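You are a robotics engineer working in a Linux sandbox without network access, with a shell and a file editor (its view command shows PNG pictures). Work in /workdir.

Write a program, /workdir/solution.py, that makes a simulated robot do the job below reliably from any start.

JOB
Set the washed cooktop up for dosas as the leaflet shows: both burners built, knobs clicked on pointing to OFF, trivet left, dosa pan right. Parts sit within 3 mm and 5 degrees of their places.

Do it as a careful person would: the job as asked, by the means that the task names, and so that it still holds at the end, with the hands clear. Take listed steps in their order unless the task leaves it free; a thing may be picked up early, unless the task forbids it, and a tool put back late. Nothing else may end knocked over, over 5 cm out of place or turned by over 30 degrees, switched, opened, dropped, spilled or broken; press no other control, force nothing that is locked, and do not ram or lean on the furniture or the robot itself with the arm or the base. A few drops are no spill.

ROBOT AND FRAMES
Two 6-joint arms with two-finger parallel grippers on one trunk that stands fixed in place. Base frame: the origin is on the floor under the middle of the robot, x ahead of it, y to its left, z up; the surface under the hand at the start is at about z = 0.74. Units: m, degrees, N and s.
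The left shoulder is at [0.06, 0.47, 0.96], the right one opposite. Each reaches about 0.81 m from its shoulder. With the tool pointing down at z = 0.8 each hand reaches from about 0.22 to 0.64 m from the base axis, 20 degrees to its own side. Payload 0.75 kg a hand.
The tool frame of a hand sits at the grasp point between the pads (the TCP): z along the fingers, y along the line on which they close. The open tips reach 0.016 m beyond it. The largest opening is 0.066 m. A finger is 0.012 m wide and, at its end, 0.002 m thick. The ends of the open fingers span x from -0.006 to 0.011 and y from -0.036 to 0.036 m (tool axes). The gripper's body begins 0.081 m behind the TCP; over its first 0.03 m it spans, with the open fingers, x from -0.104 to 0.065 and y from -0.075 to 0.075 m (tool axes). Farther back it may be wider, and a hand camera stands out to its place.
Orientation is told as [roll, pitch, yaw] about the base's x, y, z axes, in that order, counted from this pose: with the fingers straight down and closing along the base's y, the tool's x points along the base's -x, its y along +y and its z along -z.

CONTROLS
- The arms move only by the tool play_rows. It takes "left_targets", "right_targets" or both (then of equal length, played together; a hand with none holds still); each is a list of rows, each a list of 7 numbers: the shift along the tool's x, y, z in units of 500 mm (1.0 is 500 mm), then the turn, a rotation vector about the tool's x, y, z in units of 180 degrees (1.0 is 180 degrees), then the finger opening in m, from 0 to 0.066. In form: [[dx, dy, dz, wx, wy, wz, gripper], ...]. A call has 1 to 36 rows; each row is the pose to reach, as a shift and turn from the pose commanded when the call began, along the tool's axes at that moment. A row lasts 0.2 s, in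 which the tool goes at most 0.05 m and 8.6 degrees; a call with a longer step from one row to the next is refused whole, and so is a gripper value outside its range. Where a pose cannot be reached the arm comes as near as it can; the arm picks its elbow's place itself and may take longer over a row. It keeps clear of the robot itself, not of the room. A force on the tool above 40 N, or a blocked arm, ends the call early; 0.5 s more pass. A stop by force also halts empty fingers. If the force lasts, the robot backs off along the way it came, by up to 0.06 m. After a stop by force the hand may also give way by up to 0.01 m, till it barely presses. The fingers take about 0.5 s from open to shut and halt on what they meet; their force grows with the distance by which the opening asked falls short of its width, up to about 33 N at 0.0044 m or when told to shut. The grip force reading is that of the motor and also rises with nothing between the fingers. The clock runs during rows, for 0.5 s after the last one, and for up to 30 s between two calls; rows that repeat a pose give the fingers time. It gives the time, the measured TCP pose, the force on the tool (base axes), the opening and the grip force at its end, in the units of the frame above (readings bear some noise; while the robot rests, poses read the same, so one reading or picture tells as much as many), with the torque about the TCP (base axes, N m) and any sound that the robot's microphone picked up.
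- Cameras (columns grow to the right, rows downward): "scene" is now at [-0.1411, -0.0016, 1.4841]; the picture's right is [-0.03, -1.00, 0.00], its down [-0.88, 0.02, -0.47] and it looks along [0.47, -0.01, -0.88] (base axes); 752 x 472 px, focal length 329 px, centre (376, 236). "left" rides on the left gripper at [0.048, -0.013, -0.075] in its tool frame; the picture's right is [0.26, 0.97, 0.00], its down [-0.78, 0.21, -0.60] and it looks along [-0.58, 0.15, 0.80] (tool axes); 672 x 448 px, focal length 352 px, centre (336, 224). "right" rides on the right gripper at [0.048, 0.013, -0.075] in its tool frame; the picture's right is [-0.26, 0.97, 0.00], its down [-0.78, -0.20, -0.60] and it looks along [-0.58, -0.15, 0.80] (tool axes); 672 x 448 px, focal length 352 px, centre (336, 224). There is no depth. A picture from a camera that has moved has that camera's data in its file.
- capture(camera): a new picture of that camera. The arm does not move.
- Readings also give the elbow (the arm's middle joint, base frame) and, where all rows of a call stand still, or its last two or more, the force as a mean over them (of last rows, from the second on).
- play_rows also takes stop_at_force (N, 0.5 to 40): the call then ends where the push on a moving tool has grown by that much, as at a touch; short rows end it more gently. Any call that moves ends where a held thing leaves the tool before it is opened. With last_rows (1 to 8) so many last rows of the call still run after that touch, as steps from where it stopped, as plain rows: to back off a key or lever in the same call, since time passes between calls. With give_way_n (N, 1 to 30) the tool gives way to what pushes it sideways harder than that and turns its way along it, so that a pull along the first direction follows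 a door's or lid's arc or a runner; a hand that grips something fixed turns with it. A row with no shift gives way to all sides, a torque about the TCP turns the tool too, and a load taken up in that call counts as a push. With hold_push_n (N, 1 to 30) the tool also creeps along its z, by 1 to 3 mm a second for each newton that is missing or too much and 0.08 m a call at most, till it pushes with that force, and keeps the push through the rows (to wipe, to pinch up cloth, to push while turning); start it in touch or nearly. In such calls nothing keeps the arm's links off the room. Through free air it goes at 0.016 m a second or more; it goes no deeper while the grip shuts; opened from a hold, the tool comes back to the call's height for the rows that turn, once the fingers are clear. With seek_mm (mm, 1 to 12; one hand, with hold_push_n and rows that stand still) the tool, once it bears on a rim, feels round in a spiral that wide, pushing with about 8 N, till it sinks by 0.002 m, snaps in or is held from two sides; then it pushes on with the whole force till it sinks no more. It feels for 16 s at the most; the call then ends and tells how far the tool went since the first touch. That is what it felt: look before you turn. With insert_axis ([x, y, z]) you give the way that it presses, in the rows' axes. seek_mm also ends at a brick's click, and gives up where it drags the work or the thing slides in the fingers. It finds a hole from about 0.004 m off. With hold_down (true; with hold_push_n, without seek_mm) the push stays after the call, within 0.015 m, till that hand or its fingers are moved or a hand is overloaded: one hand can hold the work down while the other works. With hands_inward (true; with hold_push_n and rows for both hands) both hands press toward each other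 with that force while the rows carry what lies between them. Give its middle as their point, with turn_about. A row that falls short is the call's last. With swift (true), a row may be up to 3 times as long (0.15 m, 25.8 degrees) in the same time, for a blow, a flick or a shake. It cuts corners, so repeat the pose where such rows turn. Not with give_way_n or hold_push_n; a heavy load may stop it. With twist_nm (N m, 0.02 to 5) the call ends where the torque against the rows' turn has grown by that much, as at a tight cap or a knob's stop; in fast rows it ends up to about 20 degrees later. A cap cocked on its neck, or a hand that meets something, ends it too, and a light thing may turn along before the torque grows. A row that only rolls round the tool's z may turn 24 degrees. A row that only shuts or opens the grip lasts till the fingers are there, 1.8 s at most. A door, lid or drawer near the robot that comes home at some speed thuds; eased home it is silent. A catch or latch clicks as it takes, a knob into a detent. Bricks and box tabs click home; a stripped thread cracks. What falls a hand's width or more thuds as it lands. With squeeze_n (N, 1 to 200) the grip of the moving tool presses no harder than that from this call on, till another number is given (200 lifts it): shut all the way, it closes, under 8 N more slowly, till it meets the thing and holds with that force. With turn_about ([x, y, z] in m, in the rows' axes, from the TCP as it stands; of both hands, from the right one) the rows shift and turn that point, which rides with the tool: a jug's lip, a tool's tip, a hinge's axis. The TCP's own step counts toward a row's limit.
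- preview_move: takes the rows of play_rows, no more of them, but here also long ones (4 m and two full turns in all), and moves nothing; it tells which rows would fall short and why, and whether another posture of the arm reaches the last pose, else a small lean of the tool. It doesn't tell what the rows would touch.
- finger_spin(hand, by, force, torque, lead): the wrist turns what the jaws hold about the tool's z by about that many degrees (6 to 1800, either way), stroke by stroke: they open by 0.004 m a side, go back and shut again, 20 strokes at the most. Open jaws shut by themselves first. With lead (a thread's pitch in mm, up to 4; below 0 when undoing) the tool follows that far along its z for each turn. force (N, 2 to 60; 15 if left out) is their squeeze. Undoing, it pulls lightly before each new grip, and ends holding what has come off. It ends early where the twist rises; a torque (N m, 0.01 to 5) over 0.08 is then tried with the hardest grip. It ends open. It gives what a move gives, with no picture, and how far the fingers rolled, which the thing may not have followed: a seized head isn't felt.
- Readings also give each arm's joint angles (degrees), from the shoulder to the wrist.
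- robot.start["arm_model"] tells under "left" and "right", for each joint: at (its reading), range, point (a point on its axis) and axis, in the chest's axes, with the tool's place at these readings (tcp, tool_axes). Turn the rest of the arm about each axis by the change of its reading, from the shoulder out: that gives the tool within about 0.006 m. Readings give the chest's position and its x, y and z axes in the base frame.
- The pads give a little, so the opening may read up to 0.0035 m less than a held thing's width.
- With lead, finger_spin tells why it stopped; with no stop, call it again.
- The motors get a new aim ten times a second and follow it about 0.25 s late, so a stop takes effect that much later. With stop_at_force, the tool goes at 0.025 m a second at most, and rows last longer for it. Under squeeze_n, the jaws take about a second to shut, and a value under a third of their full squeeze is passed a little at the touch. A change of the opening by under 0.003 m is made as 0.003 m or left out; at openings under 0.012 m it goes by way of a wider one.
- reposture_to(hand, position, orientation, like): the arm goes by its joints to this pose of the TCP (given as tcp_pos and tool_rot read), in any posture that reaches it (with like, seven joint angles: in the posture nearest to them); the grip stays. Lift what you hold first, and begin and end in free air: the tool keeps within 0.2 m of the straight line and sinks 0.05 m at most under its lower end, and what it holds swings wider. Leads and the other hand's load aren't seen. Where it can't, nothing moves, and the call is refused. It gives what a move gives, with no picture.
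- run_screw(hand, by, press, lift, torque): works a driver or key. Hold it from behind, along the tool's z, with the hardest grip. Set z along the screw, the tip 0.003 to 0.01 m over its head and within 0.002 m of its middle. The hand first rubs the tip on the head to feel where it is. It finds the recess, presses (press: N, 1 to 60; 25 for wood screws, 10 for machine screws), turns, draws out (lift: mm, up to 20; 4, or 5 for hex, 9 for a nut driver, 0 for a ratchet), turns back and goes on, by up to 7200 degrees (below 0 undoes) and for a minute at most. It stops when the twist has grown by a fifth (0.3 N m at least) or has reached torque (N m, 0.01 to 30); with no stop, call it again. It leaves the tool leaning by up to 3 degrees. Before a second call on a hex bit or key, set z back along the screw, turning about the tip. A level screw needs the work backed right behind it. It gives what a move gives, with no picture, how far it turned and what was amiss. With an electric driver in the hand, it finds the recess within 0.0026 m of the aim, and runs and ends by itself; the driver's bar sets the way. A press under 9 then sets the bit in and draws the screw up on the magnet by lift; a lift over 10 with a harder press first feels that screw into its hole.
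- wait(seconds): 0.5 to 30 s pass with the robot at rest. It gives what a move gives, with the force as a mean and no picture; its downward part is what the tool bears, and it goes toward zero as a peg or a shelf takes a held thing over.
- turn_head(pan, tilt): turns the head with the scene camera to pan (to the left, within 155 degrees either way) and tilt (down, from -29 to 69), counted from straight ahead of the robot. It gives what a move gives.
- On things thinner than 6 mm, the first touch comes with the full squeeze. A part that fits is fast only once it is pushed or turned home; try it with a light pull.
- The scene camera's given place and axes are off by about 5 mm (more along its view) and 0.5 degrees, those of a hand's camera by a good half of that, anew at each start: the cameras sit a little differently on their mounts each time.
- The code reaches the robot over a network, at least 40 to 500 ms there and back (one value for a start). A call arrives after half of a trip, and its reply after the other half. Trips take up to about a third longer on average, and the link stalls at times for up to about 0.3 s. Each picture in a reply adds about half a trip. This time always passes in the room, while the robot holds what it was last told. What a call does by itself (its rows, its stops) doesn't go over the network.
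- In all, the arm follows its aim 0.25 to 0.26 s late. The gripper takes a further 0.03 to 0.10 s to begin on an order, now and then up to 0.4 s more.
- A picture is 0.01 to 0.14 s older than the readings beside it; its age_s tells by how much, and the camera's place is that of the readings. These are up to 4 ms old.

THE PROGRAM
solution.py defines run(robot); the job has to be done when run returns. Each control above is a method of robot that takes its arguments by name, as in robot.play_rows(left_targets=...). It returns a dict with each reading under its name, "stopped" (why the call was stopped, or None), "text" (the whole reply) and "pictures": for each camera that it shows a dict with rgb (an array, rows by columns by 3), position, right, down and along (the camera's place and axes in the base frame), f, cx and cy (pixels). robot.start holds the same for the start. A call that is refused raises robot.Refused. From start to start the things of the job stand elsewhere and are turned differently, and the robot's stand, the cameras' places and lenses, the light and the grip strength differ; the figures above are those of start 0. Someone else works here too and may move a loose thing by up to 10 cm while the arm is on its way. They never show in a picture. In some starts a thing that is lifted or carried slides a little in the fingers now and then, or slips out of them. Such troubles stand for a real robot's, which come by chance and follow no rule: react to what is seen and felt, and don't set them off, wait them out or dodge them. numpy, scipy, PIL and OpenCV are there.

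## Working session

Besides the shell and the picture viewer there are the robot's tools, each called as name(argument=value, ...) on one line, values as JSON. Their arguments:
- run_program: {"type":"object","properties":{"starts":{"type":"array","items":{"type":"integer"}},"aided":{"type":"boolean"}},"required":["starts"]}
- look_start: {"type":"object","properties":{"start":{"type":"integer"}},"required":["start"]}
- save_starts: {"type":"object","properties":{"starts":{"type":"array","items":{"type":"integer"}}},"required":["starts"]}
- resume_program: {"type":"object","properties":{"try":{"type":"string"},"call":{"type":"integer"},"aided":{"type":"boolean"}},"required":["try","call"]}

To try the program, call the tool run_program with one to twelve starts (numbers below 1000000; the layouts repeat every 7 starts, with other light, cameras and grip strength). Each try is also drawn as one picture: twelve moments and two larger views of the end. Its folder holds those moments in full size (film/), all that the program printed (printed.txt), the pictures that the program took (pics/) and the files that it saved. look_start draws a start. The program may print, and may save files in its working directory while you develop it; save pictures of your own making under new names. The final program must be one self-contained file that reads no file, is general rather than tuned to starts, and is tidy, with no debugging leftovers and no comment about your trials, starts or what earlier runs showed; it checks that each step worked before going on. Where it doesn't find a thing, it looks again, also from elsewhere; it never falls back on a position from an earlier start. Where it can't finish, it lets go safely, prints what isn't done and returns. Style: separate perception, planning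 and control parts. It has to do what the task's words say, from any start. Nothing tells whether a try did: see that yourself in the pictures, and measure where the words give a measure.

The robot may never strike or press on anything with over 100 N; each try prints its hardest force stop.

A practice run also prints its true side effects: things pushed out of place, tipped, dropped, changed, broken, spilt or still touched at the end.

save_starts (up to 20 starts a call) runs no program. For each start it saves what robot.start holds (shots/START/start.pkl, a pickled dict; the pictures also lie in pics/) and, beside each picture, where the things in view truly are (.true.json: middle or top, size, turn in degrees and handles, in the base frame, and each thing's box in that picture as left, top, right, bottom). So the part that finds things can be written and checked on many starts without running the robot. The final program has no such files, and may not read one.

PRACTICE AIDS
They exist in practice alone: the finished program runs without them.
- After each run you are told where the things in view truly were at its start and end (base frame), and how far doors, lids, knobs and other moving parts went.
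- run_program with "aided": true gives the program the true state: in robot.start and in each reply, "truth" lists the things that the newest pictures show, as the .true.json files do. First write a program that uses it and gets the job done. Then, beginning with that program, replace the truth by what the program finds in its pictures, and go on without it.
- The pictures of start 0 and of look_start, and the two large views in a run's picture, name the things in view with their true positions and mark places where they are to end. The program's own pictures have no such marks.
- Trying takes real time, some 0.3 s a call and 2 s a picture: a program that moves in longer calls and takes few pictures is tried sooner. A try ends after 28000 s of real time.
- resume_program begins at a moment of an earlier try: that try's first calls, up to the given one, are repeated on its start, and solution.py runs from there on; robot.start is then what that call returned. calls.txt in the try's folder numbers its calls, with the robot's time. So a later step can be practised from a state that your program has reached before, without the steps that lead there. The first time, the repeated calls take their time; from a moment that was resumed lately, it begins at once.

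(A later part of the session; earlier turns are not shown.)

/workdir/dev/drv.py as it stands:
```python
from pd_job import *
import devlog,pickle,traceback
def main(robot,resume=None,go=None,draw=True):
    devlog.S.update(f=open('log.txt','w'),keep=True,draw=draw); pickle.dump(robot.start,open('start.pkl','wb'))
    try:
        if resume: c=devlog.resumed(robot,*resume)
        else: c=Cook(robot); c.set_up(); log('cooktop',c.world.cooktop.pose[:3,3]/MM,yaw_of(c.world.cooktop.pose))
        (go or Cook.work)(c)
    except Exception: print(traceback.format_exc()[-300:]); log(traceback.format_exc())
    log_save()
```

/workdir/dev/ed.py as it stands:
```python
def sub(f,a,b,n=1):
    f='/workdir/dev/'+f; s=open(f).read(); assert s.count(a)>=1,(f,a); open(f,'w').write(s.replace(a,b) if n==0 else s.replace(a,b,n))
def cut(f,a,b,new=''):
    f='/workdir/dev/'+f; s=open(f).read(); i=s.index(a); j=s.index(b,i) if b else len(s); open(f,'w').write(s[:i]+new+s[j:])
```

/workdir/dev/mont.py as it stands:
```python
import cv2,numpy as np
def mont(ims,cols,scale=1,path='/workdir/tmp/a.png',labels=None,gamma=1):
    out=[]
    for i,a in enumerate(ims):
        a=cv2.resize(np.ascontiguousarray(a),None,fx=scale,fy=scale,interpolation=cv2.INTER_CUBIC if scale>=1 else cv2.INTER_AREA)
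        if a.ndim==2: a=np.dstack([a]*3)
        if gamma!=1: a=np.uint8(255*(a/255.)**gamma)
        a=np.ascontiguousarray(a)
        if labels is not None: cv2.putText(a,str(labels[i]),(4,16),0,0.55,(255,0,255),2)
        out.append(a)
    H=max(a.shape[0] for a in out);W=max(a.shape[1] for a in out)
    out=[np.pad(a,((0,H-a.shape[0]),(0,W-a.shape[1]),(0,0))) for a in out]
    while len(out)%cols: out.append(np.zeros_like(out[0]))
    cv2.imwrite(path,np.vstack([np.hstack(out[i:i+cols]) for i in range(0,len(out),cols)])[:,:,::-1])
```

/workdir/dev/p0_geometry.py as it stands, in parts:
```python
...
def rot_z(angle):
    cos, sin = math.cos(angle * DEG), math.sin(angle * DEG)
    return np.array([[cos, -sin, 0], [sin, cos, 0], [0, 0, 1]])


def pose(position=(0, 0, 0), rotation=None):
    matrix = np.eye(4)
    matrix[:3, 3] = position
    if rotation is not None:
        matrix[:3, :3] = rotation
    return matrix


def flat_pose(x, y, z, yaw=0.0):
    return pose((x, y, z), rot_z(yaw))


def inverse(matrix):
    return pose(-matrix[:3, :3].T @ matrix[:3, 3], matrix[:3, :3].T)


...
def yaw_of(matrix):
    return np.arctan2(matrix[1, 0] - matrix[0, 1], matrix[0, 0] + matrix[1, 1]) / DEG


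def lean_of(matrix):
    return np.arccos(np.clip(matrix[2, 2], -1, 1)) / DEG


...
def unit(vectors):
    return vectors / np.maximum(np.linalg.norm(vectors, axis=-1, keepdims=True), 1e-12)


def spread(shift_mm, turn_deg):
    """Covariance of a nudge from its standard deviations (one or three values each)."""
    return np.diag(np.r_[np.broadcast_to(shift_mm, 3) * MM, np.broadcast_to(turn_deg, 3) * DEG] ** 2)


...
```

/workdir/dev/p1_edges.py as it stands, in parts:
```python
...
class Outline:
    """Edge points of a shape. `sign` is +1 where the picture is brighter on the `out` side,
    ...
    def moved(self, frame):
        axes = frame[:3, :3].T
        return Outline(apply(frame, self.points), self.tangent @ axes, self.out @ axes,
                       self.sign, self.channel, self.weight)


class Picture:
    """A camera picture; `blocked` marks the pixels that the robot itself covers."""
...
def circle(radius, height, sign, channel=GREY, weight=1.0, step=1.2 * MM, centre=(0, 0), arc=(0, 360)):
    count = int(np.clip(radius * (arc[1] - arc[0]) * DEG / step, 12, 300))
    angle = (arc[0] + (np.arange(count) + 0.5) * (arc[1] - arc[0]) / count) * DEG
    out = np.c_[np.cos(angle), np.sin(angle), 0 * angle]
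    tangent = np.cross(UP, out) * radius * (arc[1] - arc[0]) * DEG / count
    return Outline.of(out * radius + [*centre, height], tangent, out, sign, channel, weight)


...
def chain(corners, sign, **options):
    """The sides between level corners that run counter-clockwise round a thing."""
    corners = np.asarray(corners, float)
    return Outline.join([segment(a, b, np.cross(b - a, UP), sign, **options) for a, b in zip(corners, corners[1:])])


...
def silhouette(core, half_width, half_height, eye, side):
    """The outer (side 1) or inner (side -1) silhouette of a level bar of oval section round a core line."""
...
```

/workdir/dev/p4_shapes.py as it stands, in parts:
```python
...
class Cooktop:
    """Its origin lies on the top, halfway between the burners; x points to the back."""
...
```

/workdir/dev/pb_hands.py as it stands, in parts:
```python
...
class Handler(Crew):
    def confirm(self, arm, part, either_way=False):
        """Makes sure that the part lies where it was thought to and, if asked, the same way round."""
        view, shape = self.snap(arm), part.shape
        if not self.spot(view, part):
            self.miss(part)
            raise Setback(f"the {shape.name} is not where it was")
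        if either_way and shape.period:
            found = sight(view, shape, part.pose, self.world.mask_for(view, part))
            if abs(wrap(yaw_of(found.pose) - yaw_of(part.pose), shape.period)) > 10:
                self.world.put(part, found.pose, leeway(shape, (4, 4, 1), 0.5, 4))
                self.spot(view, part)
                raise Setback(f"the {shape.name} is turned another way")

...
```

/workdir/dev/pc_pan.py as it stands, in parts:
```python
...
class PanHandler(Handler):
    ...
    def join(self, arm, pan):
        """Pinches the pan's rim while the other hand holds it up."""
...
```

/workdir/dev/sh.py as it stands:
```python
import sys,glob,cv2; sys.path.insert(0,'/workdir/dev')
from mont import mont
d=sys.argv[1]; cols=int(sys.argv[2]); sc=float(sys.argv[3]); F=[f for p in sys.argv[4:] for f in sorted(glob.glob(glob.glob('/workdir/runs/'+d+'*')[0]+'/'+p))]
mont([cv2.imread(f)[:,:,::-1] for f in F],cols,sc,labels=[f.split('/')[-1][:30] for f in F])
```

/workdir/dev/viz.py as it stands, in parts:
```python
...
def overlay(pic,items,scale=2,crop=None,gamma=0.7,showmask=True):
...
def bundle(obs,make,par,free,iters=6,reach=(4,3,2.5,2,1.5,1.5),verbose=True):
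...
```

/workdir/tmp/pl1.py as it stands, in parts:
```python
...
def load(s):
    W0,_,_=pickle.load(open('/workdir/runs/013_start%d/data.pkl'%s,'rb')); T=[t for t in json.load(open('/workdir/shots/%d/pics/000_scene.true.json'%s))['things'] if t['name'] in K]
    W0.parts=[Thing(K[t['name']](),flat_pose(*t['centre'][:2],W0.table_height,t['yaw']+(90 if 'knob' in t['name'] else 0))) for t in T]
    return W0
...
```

```bash
cd /workdir; grep -v "short\|settle" runs/056*/log.txt | tail -22 | head -12| cut -c1-200; python3 dev/sh.py 056 2 0.7 'fits/51[3-9]*pan*'
```

```text
  File "/workdir/dev/drv.py", line 8, in main
    (go or Cook.work)(c)
    ~~~~~~~~~~~~~~~~~^^^
  File "/workdir/dev/e7.py", line 3, in go
    place=c.places[-1]; place.part=c.choose(place); c.move_pan(place.part,place.seat)
                                                    ~~~~~~~~~~^^^^^^^^^^^^^^^^^^^^^^^
  File "/workdir/dev/pc_pan.py", line 135, in move_pan
    self.fetch(right, pan)
    ~~~~~~~~~~^^^^^^^^^^^^
  File "/workdir/dev/pc_pan.py", line 51, in fetch
    self.drag(arm, pan, *plan)
    ~~~~~~~~~^^^^^^^^^^^^^^^^^
```

View /workdir/tmp/a.png

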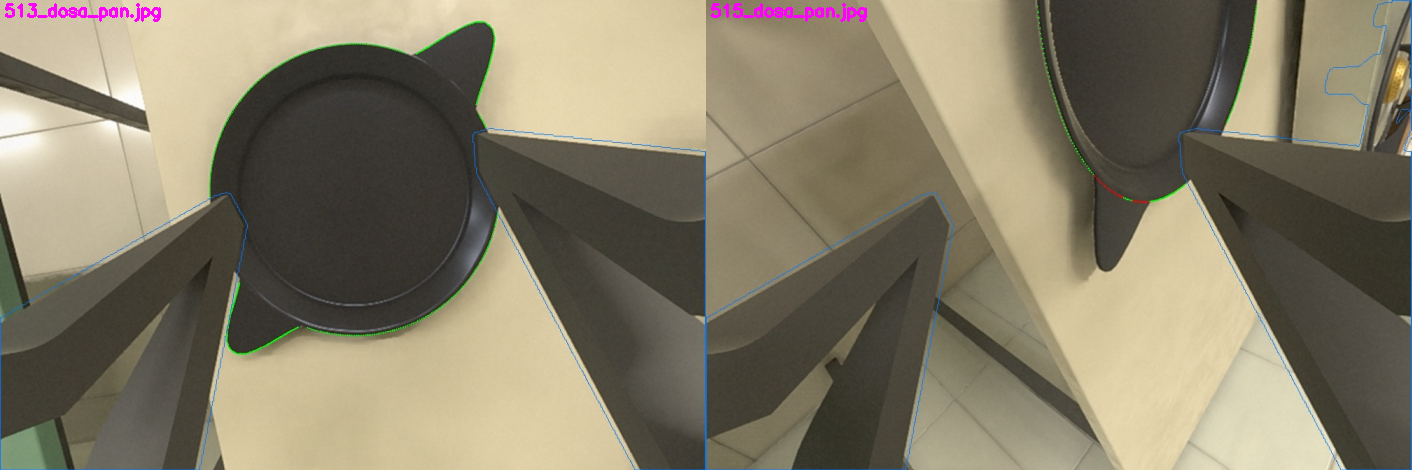

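```bash
cd /workdir/dev; python3 - <<'E'
from ed import *
sub('pb_hands.py','if either_way and shape.period:','if either_way and shape.period and type(shape) is not Pan:')
E
```

```text
(no output)
```

resume_program(try="048_start2", call=498, aided=true)

```text
start 2: the program ran to its end; ended at 1375 s after 104 calls; force stops 0; side effects: none; picture: runs/057_start2/film.png
truly, at the start (base frame, m): burner cup middle [0.385, 0.119, 0.776], turned -100.0 degrees; washed drip tray middle [0.328, 0.26, 0.747], turned -88.0 degrees; brass burner crown middle [0.384, -0.092, 0.748], turned -91.0 degrees; washed pan support middle [0.646, 0.378, 0.755], turned -80.0 degrees; burner cup middle [0.39, 0.034, 0.776], turned -87.0 degrees; washed drip tray middle [0.327, -0.429, 0.747], turned -85.0 degrees; brass burner crown middle [0.261, -0.017, 0.748], turned -84.0 degrees; washed pan support middle [0.396, 0.511, 0.755], turned -36.0 degrees; washed trivet middle [0.314, -0.242, 0.745], turned -110.0 degrees; washed dosa pan middle [0.645, -0.43, 0.753], turned -12.0 degrees; cooktop knob middle [0.3, 0.107, 0.756], turned -21.0 degrees; cooktop knob middle [0.289, -0.121, 0.756], turned -160.0 degrees
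truly, at the end (base frame, m): burner cup middle [0.636, 0.135, 0.8], turned -131.0 degrees; washed drip tray middle [0.637, 0.134, 0.83], turned 58.0 degrees; washed pan support middle [0.637, -0.134, 0.85], turned -136.0 degrees; washed drip tray middle [0.635, -0.135, 0.83], turned -73.0 degrees; brass burner crown middle [0.636, 0.135, 0.838], turned 25.0 degrees; washed pan support middle [0.637, 0.135, 0.85], turned 136.0 degrees; washed trivet middle [0.635, 0.133, 0.866], turned -90.0 degrees; washed dosa pan middle [0.644, -0.127, 0.879], turned -70.0 degrees; cooktop knob middle [0.469, 0.135, 0.853], turned -90.0 degrees; cooktop knob middle [0.469, -0.135, 0.853], turned -93.0 degrees; leaflet middle [0.899, 0.0, 0.993], turned -90.0 degrees
```

```bash
cd /workdir; cat > dev/lp <<'E'
#!/bin/bash
grep -v "short\|  fit \|settle\|sighting\|found \|mount\|^ \|Traceback" /workdir/runs/$1*/log.txt | sed -n "/${2:-at ear}/,\$p" | sed 's/ z \[[^]]*\]//' | cut -c1-${3:-200}
E
chmod +x dev/lp; dev/lp 057
```

```text
[548 1261s] at ear [-1.61 -1.04 -3.7  -0.22 -0.32  0.48]
[549 1263s] ear gap 21.1
[550 1268s] reared 5.6 [ 6.65 -1.49  7.05] [-2.1  -1.45  1.51] [0.6, -2.5, -2.8]
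[551 1268s] TRUTH reared Pan [ 359. -496.  803.] yaw -78 tilt 32 | est-true [ 0.1  -8.73 -6.47] dyaw -9.12 lean 39.3
[552 1273s] reared 4.1 [ 2.93 -1.58  3.33] [-0.28 -0.73 -0.17] [0.3, -2.2, -5.1]
[553 1273s] TRUTH reared Pan [ 352. -453.  861.] yaw -78 tilt 60 | est-true [-1.75 -5.4   2.8 ] dyaw -21.3 lean 59.8
[554 1279s] reared 4.8 [1.28 1.97 0.57] [ 0.18 -0.17 -0.36] [-1.2, 0.8, -6.7]
[555 1279s] TRUTH reared Pan [ 358. -441.  864.] yaw -81 tilt 84 | est-true [-8.6  -6.84  3.81] dyaw -41.9 lean 88.9
[556 1286s] reared 4.8 [3.16 5.84 0.22] [ 0.23  0.46 -0.8 ] [-3.0, 5.8, -2.0]
[557 1286s] TRUTH reared Pan [ 377. -553.  863.] yaw -79 tilt 83 | est-true [-4.72 -9.14  4.33] dyaw 10.6 lean 87.9
[559 1297s] reared 5.6 [ 6.86 -7.75  2.08] [-1.1  -1.07 -0.54] [-2.1, -5.5, 4.3]
[560 1297s] TRUTH reared Pan [ 326. -157.  861.] yaw -86 tilt 79 | est-true [-9.18 -8.86  4.16] dyaw 11.6 lean 86.7
[560 1297s] CHECKPOINT 560
[562 1303s] TRUTH join Pan [ 326. -157.  861.] yaw -86 tilt 79 | est-true [ -4.83 -12.14   1.55] dyaw 9.73 lean 78.4
[564 1307s] TRUTH join Pan [ 326. -157.  861.] yaw -86 tilt 79 | est-true [ -4.38 -11.58   2.4 ] dyaw 9.59 lean 78.4
[566 1312s] at rim [-0.16  1.74 -0.93 -0.18  0.11  0.18]
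[567 1314s] rim gap 7
[567 1314s] CHECKPOINT 567
[571 1326s]   borne left 5.6 [-2.7  -3.45 17.26] [ 0.76 -5.37 -2.36] [5.4, -3.9, -4.9] [0.32, 0.59, 0.12]
[571 1326s]   borne right 4.4 [ 5.28 -0.4   6.47] [-1.48  0.61  0.4 ] [-2.6, -5.2, -5.9] [0.1, -0.44, 0.13]
[572 1326s] TRUTH carry hands Pan [ 325. -160. 1019.] yaw -79 tilt 68 | est-true [ -5.31 -10.08   2.96] dyaw 7.51 lean 64.6
[573 1326s] TRUTH carry left Pan [ 325. -160. 1019.] yaw -79 tilt 68 | est-true [-3.73 -5.49  1.03] dyaw 6.53 lean 67.2
[574 1326s] TRUTH carry scene Pan [ 325. -160. 1019.] yaw -79 tilt 68 | est-true [-7.96 -3.42 -2.46] dyaw 6.16 lean 71.3
[576 1340s]   borne left 5.6 [ 6.01  1.17 -0.32] [-0.7   0.08 -1.4 ] [2.6, -3.5, -10.2] [-0.27, 0.91, 0.16]
[576 1340s]   borne right 4.4 [ 5.35 -1.16  8.53] [-2.13 -0.61  0.95] [2.3, 0.6, -8.0] [-0.02, -0.65, -0.07]
[577 1340s] TRUTH carry hands Pan [ 644. -126.  912.] yaw -67 tilt 5 | est-true [ -4.45 -11.67  -0.63] dyaw 1.38 lean 2.26
[578 1340s] TRUTH carry left Pan [ 644. -126.  912.] yaw -67 tilt 5 | est-true [-2.31 -3.23 -0.9 ] dyaw -0.52 lean 4.7
[579 1340s] TRUTH carry scene Pan [ 644. -126.  912.] yaw -67 tilt 5 | est-true [-2.57 -3.21 -1.56] dyaw -0.894 lean 4.37
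[579 1340s] CHECKPOINT 579
[580 1345s]   borne left 5.6 [ 4.14  2.44 -2.23] [-0.21  0.15 -1.5 ] [-4.3, 4.3, -9.5] [0.05, 1.15, 0.14]
[580 1345s]   borne right 4.4 [ 2.92 -0.57  6.31] [-2.   -0.53  1.07] [-3.1, -1.7, -6.7] [-0.03, -0.49, 0.13]
[581 1345s] TRUTH low hands Pan [ 642. -126.  891.] yaw -68 tilt 6 | est-true [ -4.54 -10.71   0.22] dyaw 2.17 lean 2.21
[582 1345s] TRUTH low left Pan [ 642. -126.  891.] yaw -68 tilt 5 | est-true [-1.92 -2.34 -0.09] dyaw 0.223 lean 5.4
[583 1345s] TRUTH low scene Pan [ 642. -126.  892.] yaw -68 tilt 5 | est-true [-0.41 -3.42  0.53] dyaw 0.017 lean 5.76
[584 1348s]   borne left 5.2 [8.1  3.43 2.69] [-1.05  0.42 -0.78] [-0.6, 1.2, -8.3] [0.08, 0.46, 0.16]
[584 1348s]   borne right 4.8 [ 4.35 -1.37  8.93] [-2.21 -0.81  0.86] [-1.7, -0.2, -5.4] [-0.05, -0.59, -0.15]
[585 1348s] TRUTH down hands Pan [ 645. -126.  883.] yaw -68 tilt 3 | est-true [ -4.38 -10.7   -0.48] dyaw 1.46 lean 1.91
[586 1348s] TRUTH down left Pan [ 645. -126.  883.] yaw -68 tilt 3 | est-true [-2.46 -2.24  0.02] dyaw -0.237 lean 3.07
[587 1348s] TRUTH down scene Pan [ 645. -126.  884.] yaw -68 tilt 3 | est-true [ 0.09 -3.78  0.51] dyaw -0.451 lean 3.67
[590 1352s] TRUTH rest hands Pan [ 646. -125.  884.] yaw -68 tilt 3 | est-true [ -4.4  -11.    -1.48] dyaw 1.21 lean 2.27
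[591 1352s] TRUTH rest left Pan [ 646. -125.  884.] yaw -68 tilt 3 | est-true [-2.23 -3.05 -0.9 ] dyaw -0.521 lean 3.2
[592 1352s] TRUTH rest scene Pan [ 646. -125.  883.] yaw -68 tilt 3 | est-true [-5.78 -2.23 -2.82] dyaw 0.288 lean 2.53
[597 1361s] TRUTH free hands Pan [ 644. -127.  879.] yaw -70 tilt 0 | est-true [-23.17 -12.66  21.56] dyaw -3.67 lean 3.18
[598 1361s] TRUTH free left Pan [ 644. -127.  879.] yaw -70 tilt 0 | est-true [-20.01 -13.08  23.32] dyaw -4.85 lean 9.97
[599 1361s] TRUTH free scene Pan [ 644. -127.  879.] yaw -70 tilt 0 | est-true [-22.15   4.09  20.33] dyaw -0.567 lean 2.91
[602 1374s] TRUTH end Pan [ 644. -127.  879.] yaw -70 tilt 0 | est-true [-2.12 -2.71  1.75] dyaw 0.0926 lean 0.185
[602 1374s] miss [-3.62 10.96  1.36  0.19  0.04 -4.67]
```

```bash
cd /workdir; python3 dev/sh.py 057 2 0.8 'fits/562*pan*' 'fits/564*pan*' 'fits/582*pan*' 'fits/602*pan*'; grep "  fit.*pan" runs/057*/log.txt | grep "^\[56\|^\[582"
```

```text
[562 1303s]   fit left dosa pan  OK sup 0.689 len 192 sur 2.38 [3.89 4.22 3.97 8.73 1.5  0.73] sd [0.92 0.26 0.39 0.11 0.11 0.12]
[564 1307s]   fit left dosa pan  OK sup 0.565 len 169 sur 2.35 [-0.82 -0.63  1.06  0.12  0.01 -0.06] sd [0.7  0.31 0.24 0.11 0.09 0.13]
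[582 1345s]   fit left dosa pan  OK sup 0.752 len 134 sur 2.87 [-6.52  4.47 -0.18 -6.03  0.09 -1.86] sd [0.54 0.17 0.19 0.08 0.06 0.1 ]
```

View /workdir/tmp/a.png

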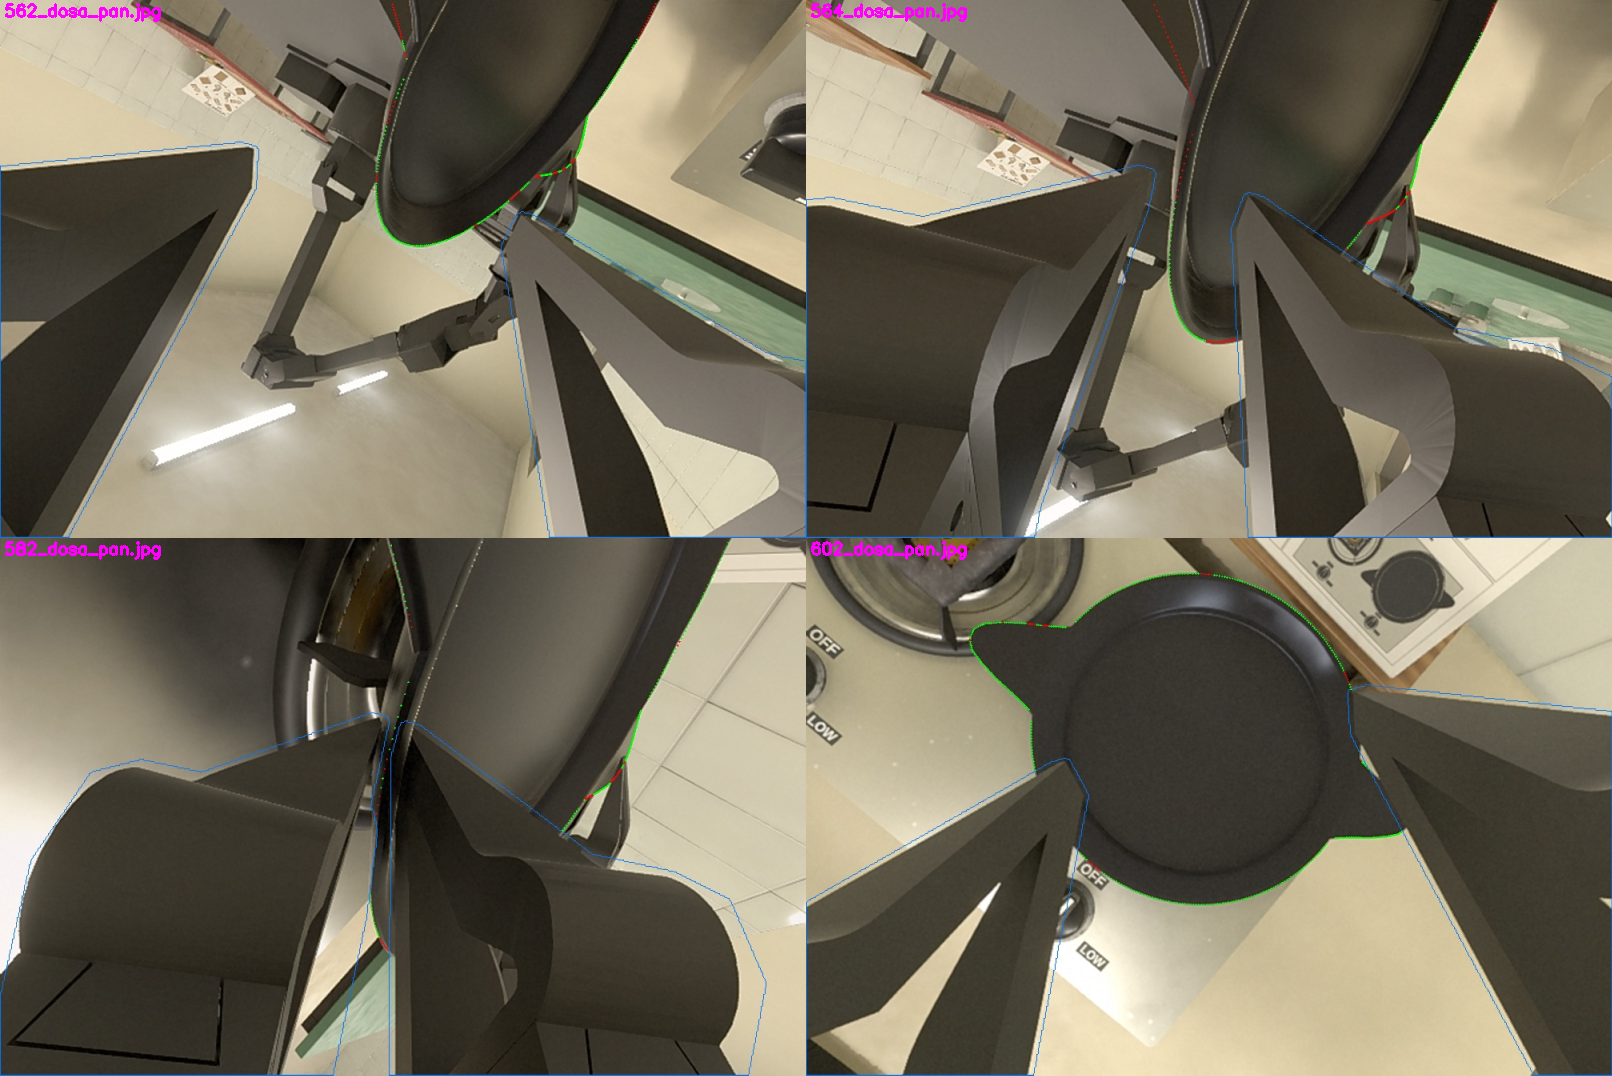

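```bash
cd /workdir/dev; cat > ../tmp/t_pan.py <<'E'
import sys; sys.path.insert(0,'/workdir/dev')
from drv import *
from viz import *
class P2(Pan):
    def __init__(s,p):
        s.p=p; s.RIM=Outline.join([circle(p['R']-p['a'],p['Z'],1,step=2*MM,arc=a) for a in ((18,162),(198,342))]); s.FOOT=circle(p['Rb'],p['zb'],1,step=2*MM)
        ear=Pan.EAR.copy(); ear[:,2]+=p['ez']+p['es']*(ear[:,0]-.12)/.05; ear[:,0]+=p['ex']*(ear[:,0]-.12)/.05
        e=chain(ear,1,trim=0); e.points=e.points+unit(e.out)*(p['eo']-.0008); s.EARS=Outline.join([e,e.moved(pose(rotation=rot_z(180)))])
    def outline(s,eye):
        p=s.p
        def foot_shows(l):
            n=l.out*(p['Z']-.002)-UP*(p['R']-p['Rb']); return (((eye-l.points)*n).sum(1)>0)==(eye[2]>.01)
        return Outline.join([silhouette(s.RIM[~foot_shows(s.RIM)],p['a'],p['b'],eye,1),s.FOOT[foot_shows(s.FOOT)],silhouette(s.EARS,.0008,p['eh'],eye,1)])
obs=[]
for run in ('055','057','056'):
  import glob
  for o in pickle.load(open(glob.glob('/workdir/runs/'+run+'*/obs.pkl')[0],'rb')):
    if o['cam']=='scene' or (run=='057' and o['n'] in (598,)): continue
    pic=Picture(dict(f=o['f'],cx=o['c'][0]+.5,cy=o['c'][1]+.5,right=[1,0,0],down=[0,1,0],along=[0,0,1],position=[0,0,0],rgb=o['rgb']))
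    w=o['eye']@o['pose']; flat=lean_of(w)<1.2
    if flat:
        z=o['cook'][2,3]-Cooktop.ABOVE_TABLE if w[2,3]<.8 else w[2,3]
        E=inverse(o['eye'])@flat_pose(*w[:2,3],z,yaw_of(w)); cov=spread((3,3,.7),(.25,.25,3))
    else: E=o['pose']; cov=spread(5,4)
    obs.append(dict(pic=pic,pose=o['pose'],expected=E,cov=cov,mask=o['mask'],n=run+'_%d'%o['n'],flat=flat))
par=dict(R=.1235,a=.0015,b=.0015,Z=.0215,Rb=.100,zb=0.0,ez=-.001,es=0.,ex=0.,eo=0.,eh=.0018)
for k in range(2): par=bundle(obs,lambda p,o:P2(p),par,['R','a','b','Z','Rb','zb','ez','es','ex','eo','eh'])
pickle.dump(par,open('/workdir/tmp/panpar.pkl','wb'))
print(' '.join('%s:%.2f'%(o['n'],o['fit'].support) for o in obs))
sel=[o for o in obs if o['n'] in ('057_501','057_503','057_513','057_562','057_564','057_582','057_547','055_563','057_515')]
mont([overlay(o['pic'],[(P2(par),o['pose'],o['mask'])],1.5) for o in sel],3,.65,labels=[o['n'] for o in sel])
E
python3 ../tmp/t_pan.py
```

```text
sup 0.80 R=123.81(0.33) a=0.11(0.20) b=0.81(0.15) Z=20.59(0.24) Rb=96.44(10.00) zb=-3.40(10.00) ez=-1.84(0.22) es=0.16(0.08) ex=0.23(0.13) eo=0.40(0.08) eh=1.54(0.06)
sup 0.80 R=123.78(0.29) a=0.09(0.19) b=0.81(0.14) Z=20.60(0.23) Rb=95.06(3.42) zb=-3.40(10.00) ez=-1.81(0.22) es=0.18(0.08) ex=0.21(0.13) eo=0.40(0.08) eh=1.53(0.06)
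055_501:0.88 055_503:0.79 055_508:0.68 055_513:0.96 055_515:0.92 055_517:0.84 055_522:0.66 055_524:0.62 055_529:0.91 055_531:0.87 055_533:0.89 055_537:0.76 055_539:0.83 055_544:0.92 055_546:0.94 055_548:0.90 055_563:0.71 055_565:0.57 057_501:0.88 057_503:0.77 057_508:0.74 057_513:0.96 057_515:0.92 057_517:0.84 057_522:0.64 057_524:0.61 057_529:0.91 057_531:0.87 057_533:0.89 057_537:0.83 057_542:0.90 057_544:0.94 057_546:0.88 057_562:0.72 057_564:0.61 057_573:0.57 057_578:0.67 057_582:0.67 057_586:0.67 057_591:0.68 057_602:0.89 056_501:0.88 056_503:0.79 056_508:0.75 056_513:0.96 056_515:0.92 056_515:0.76
```

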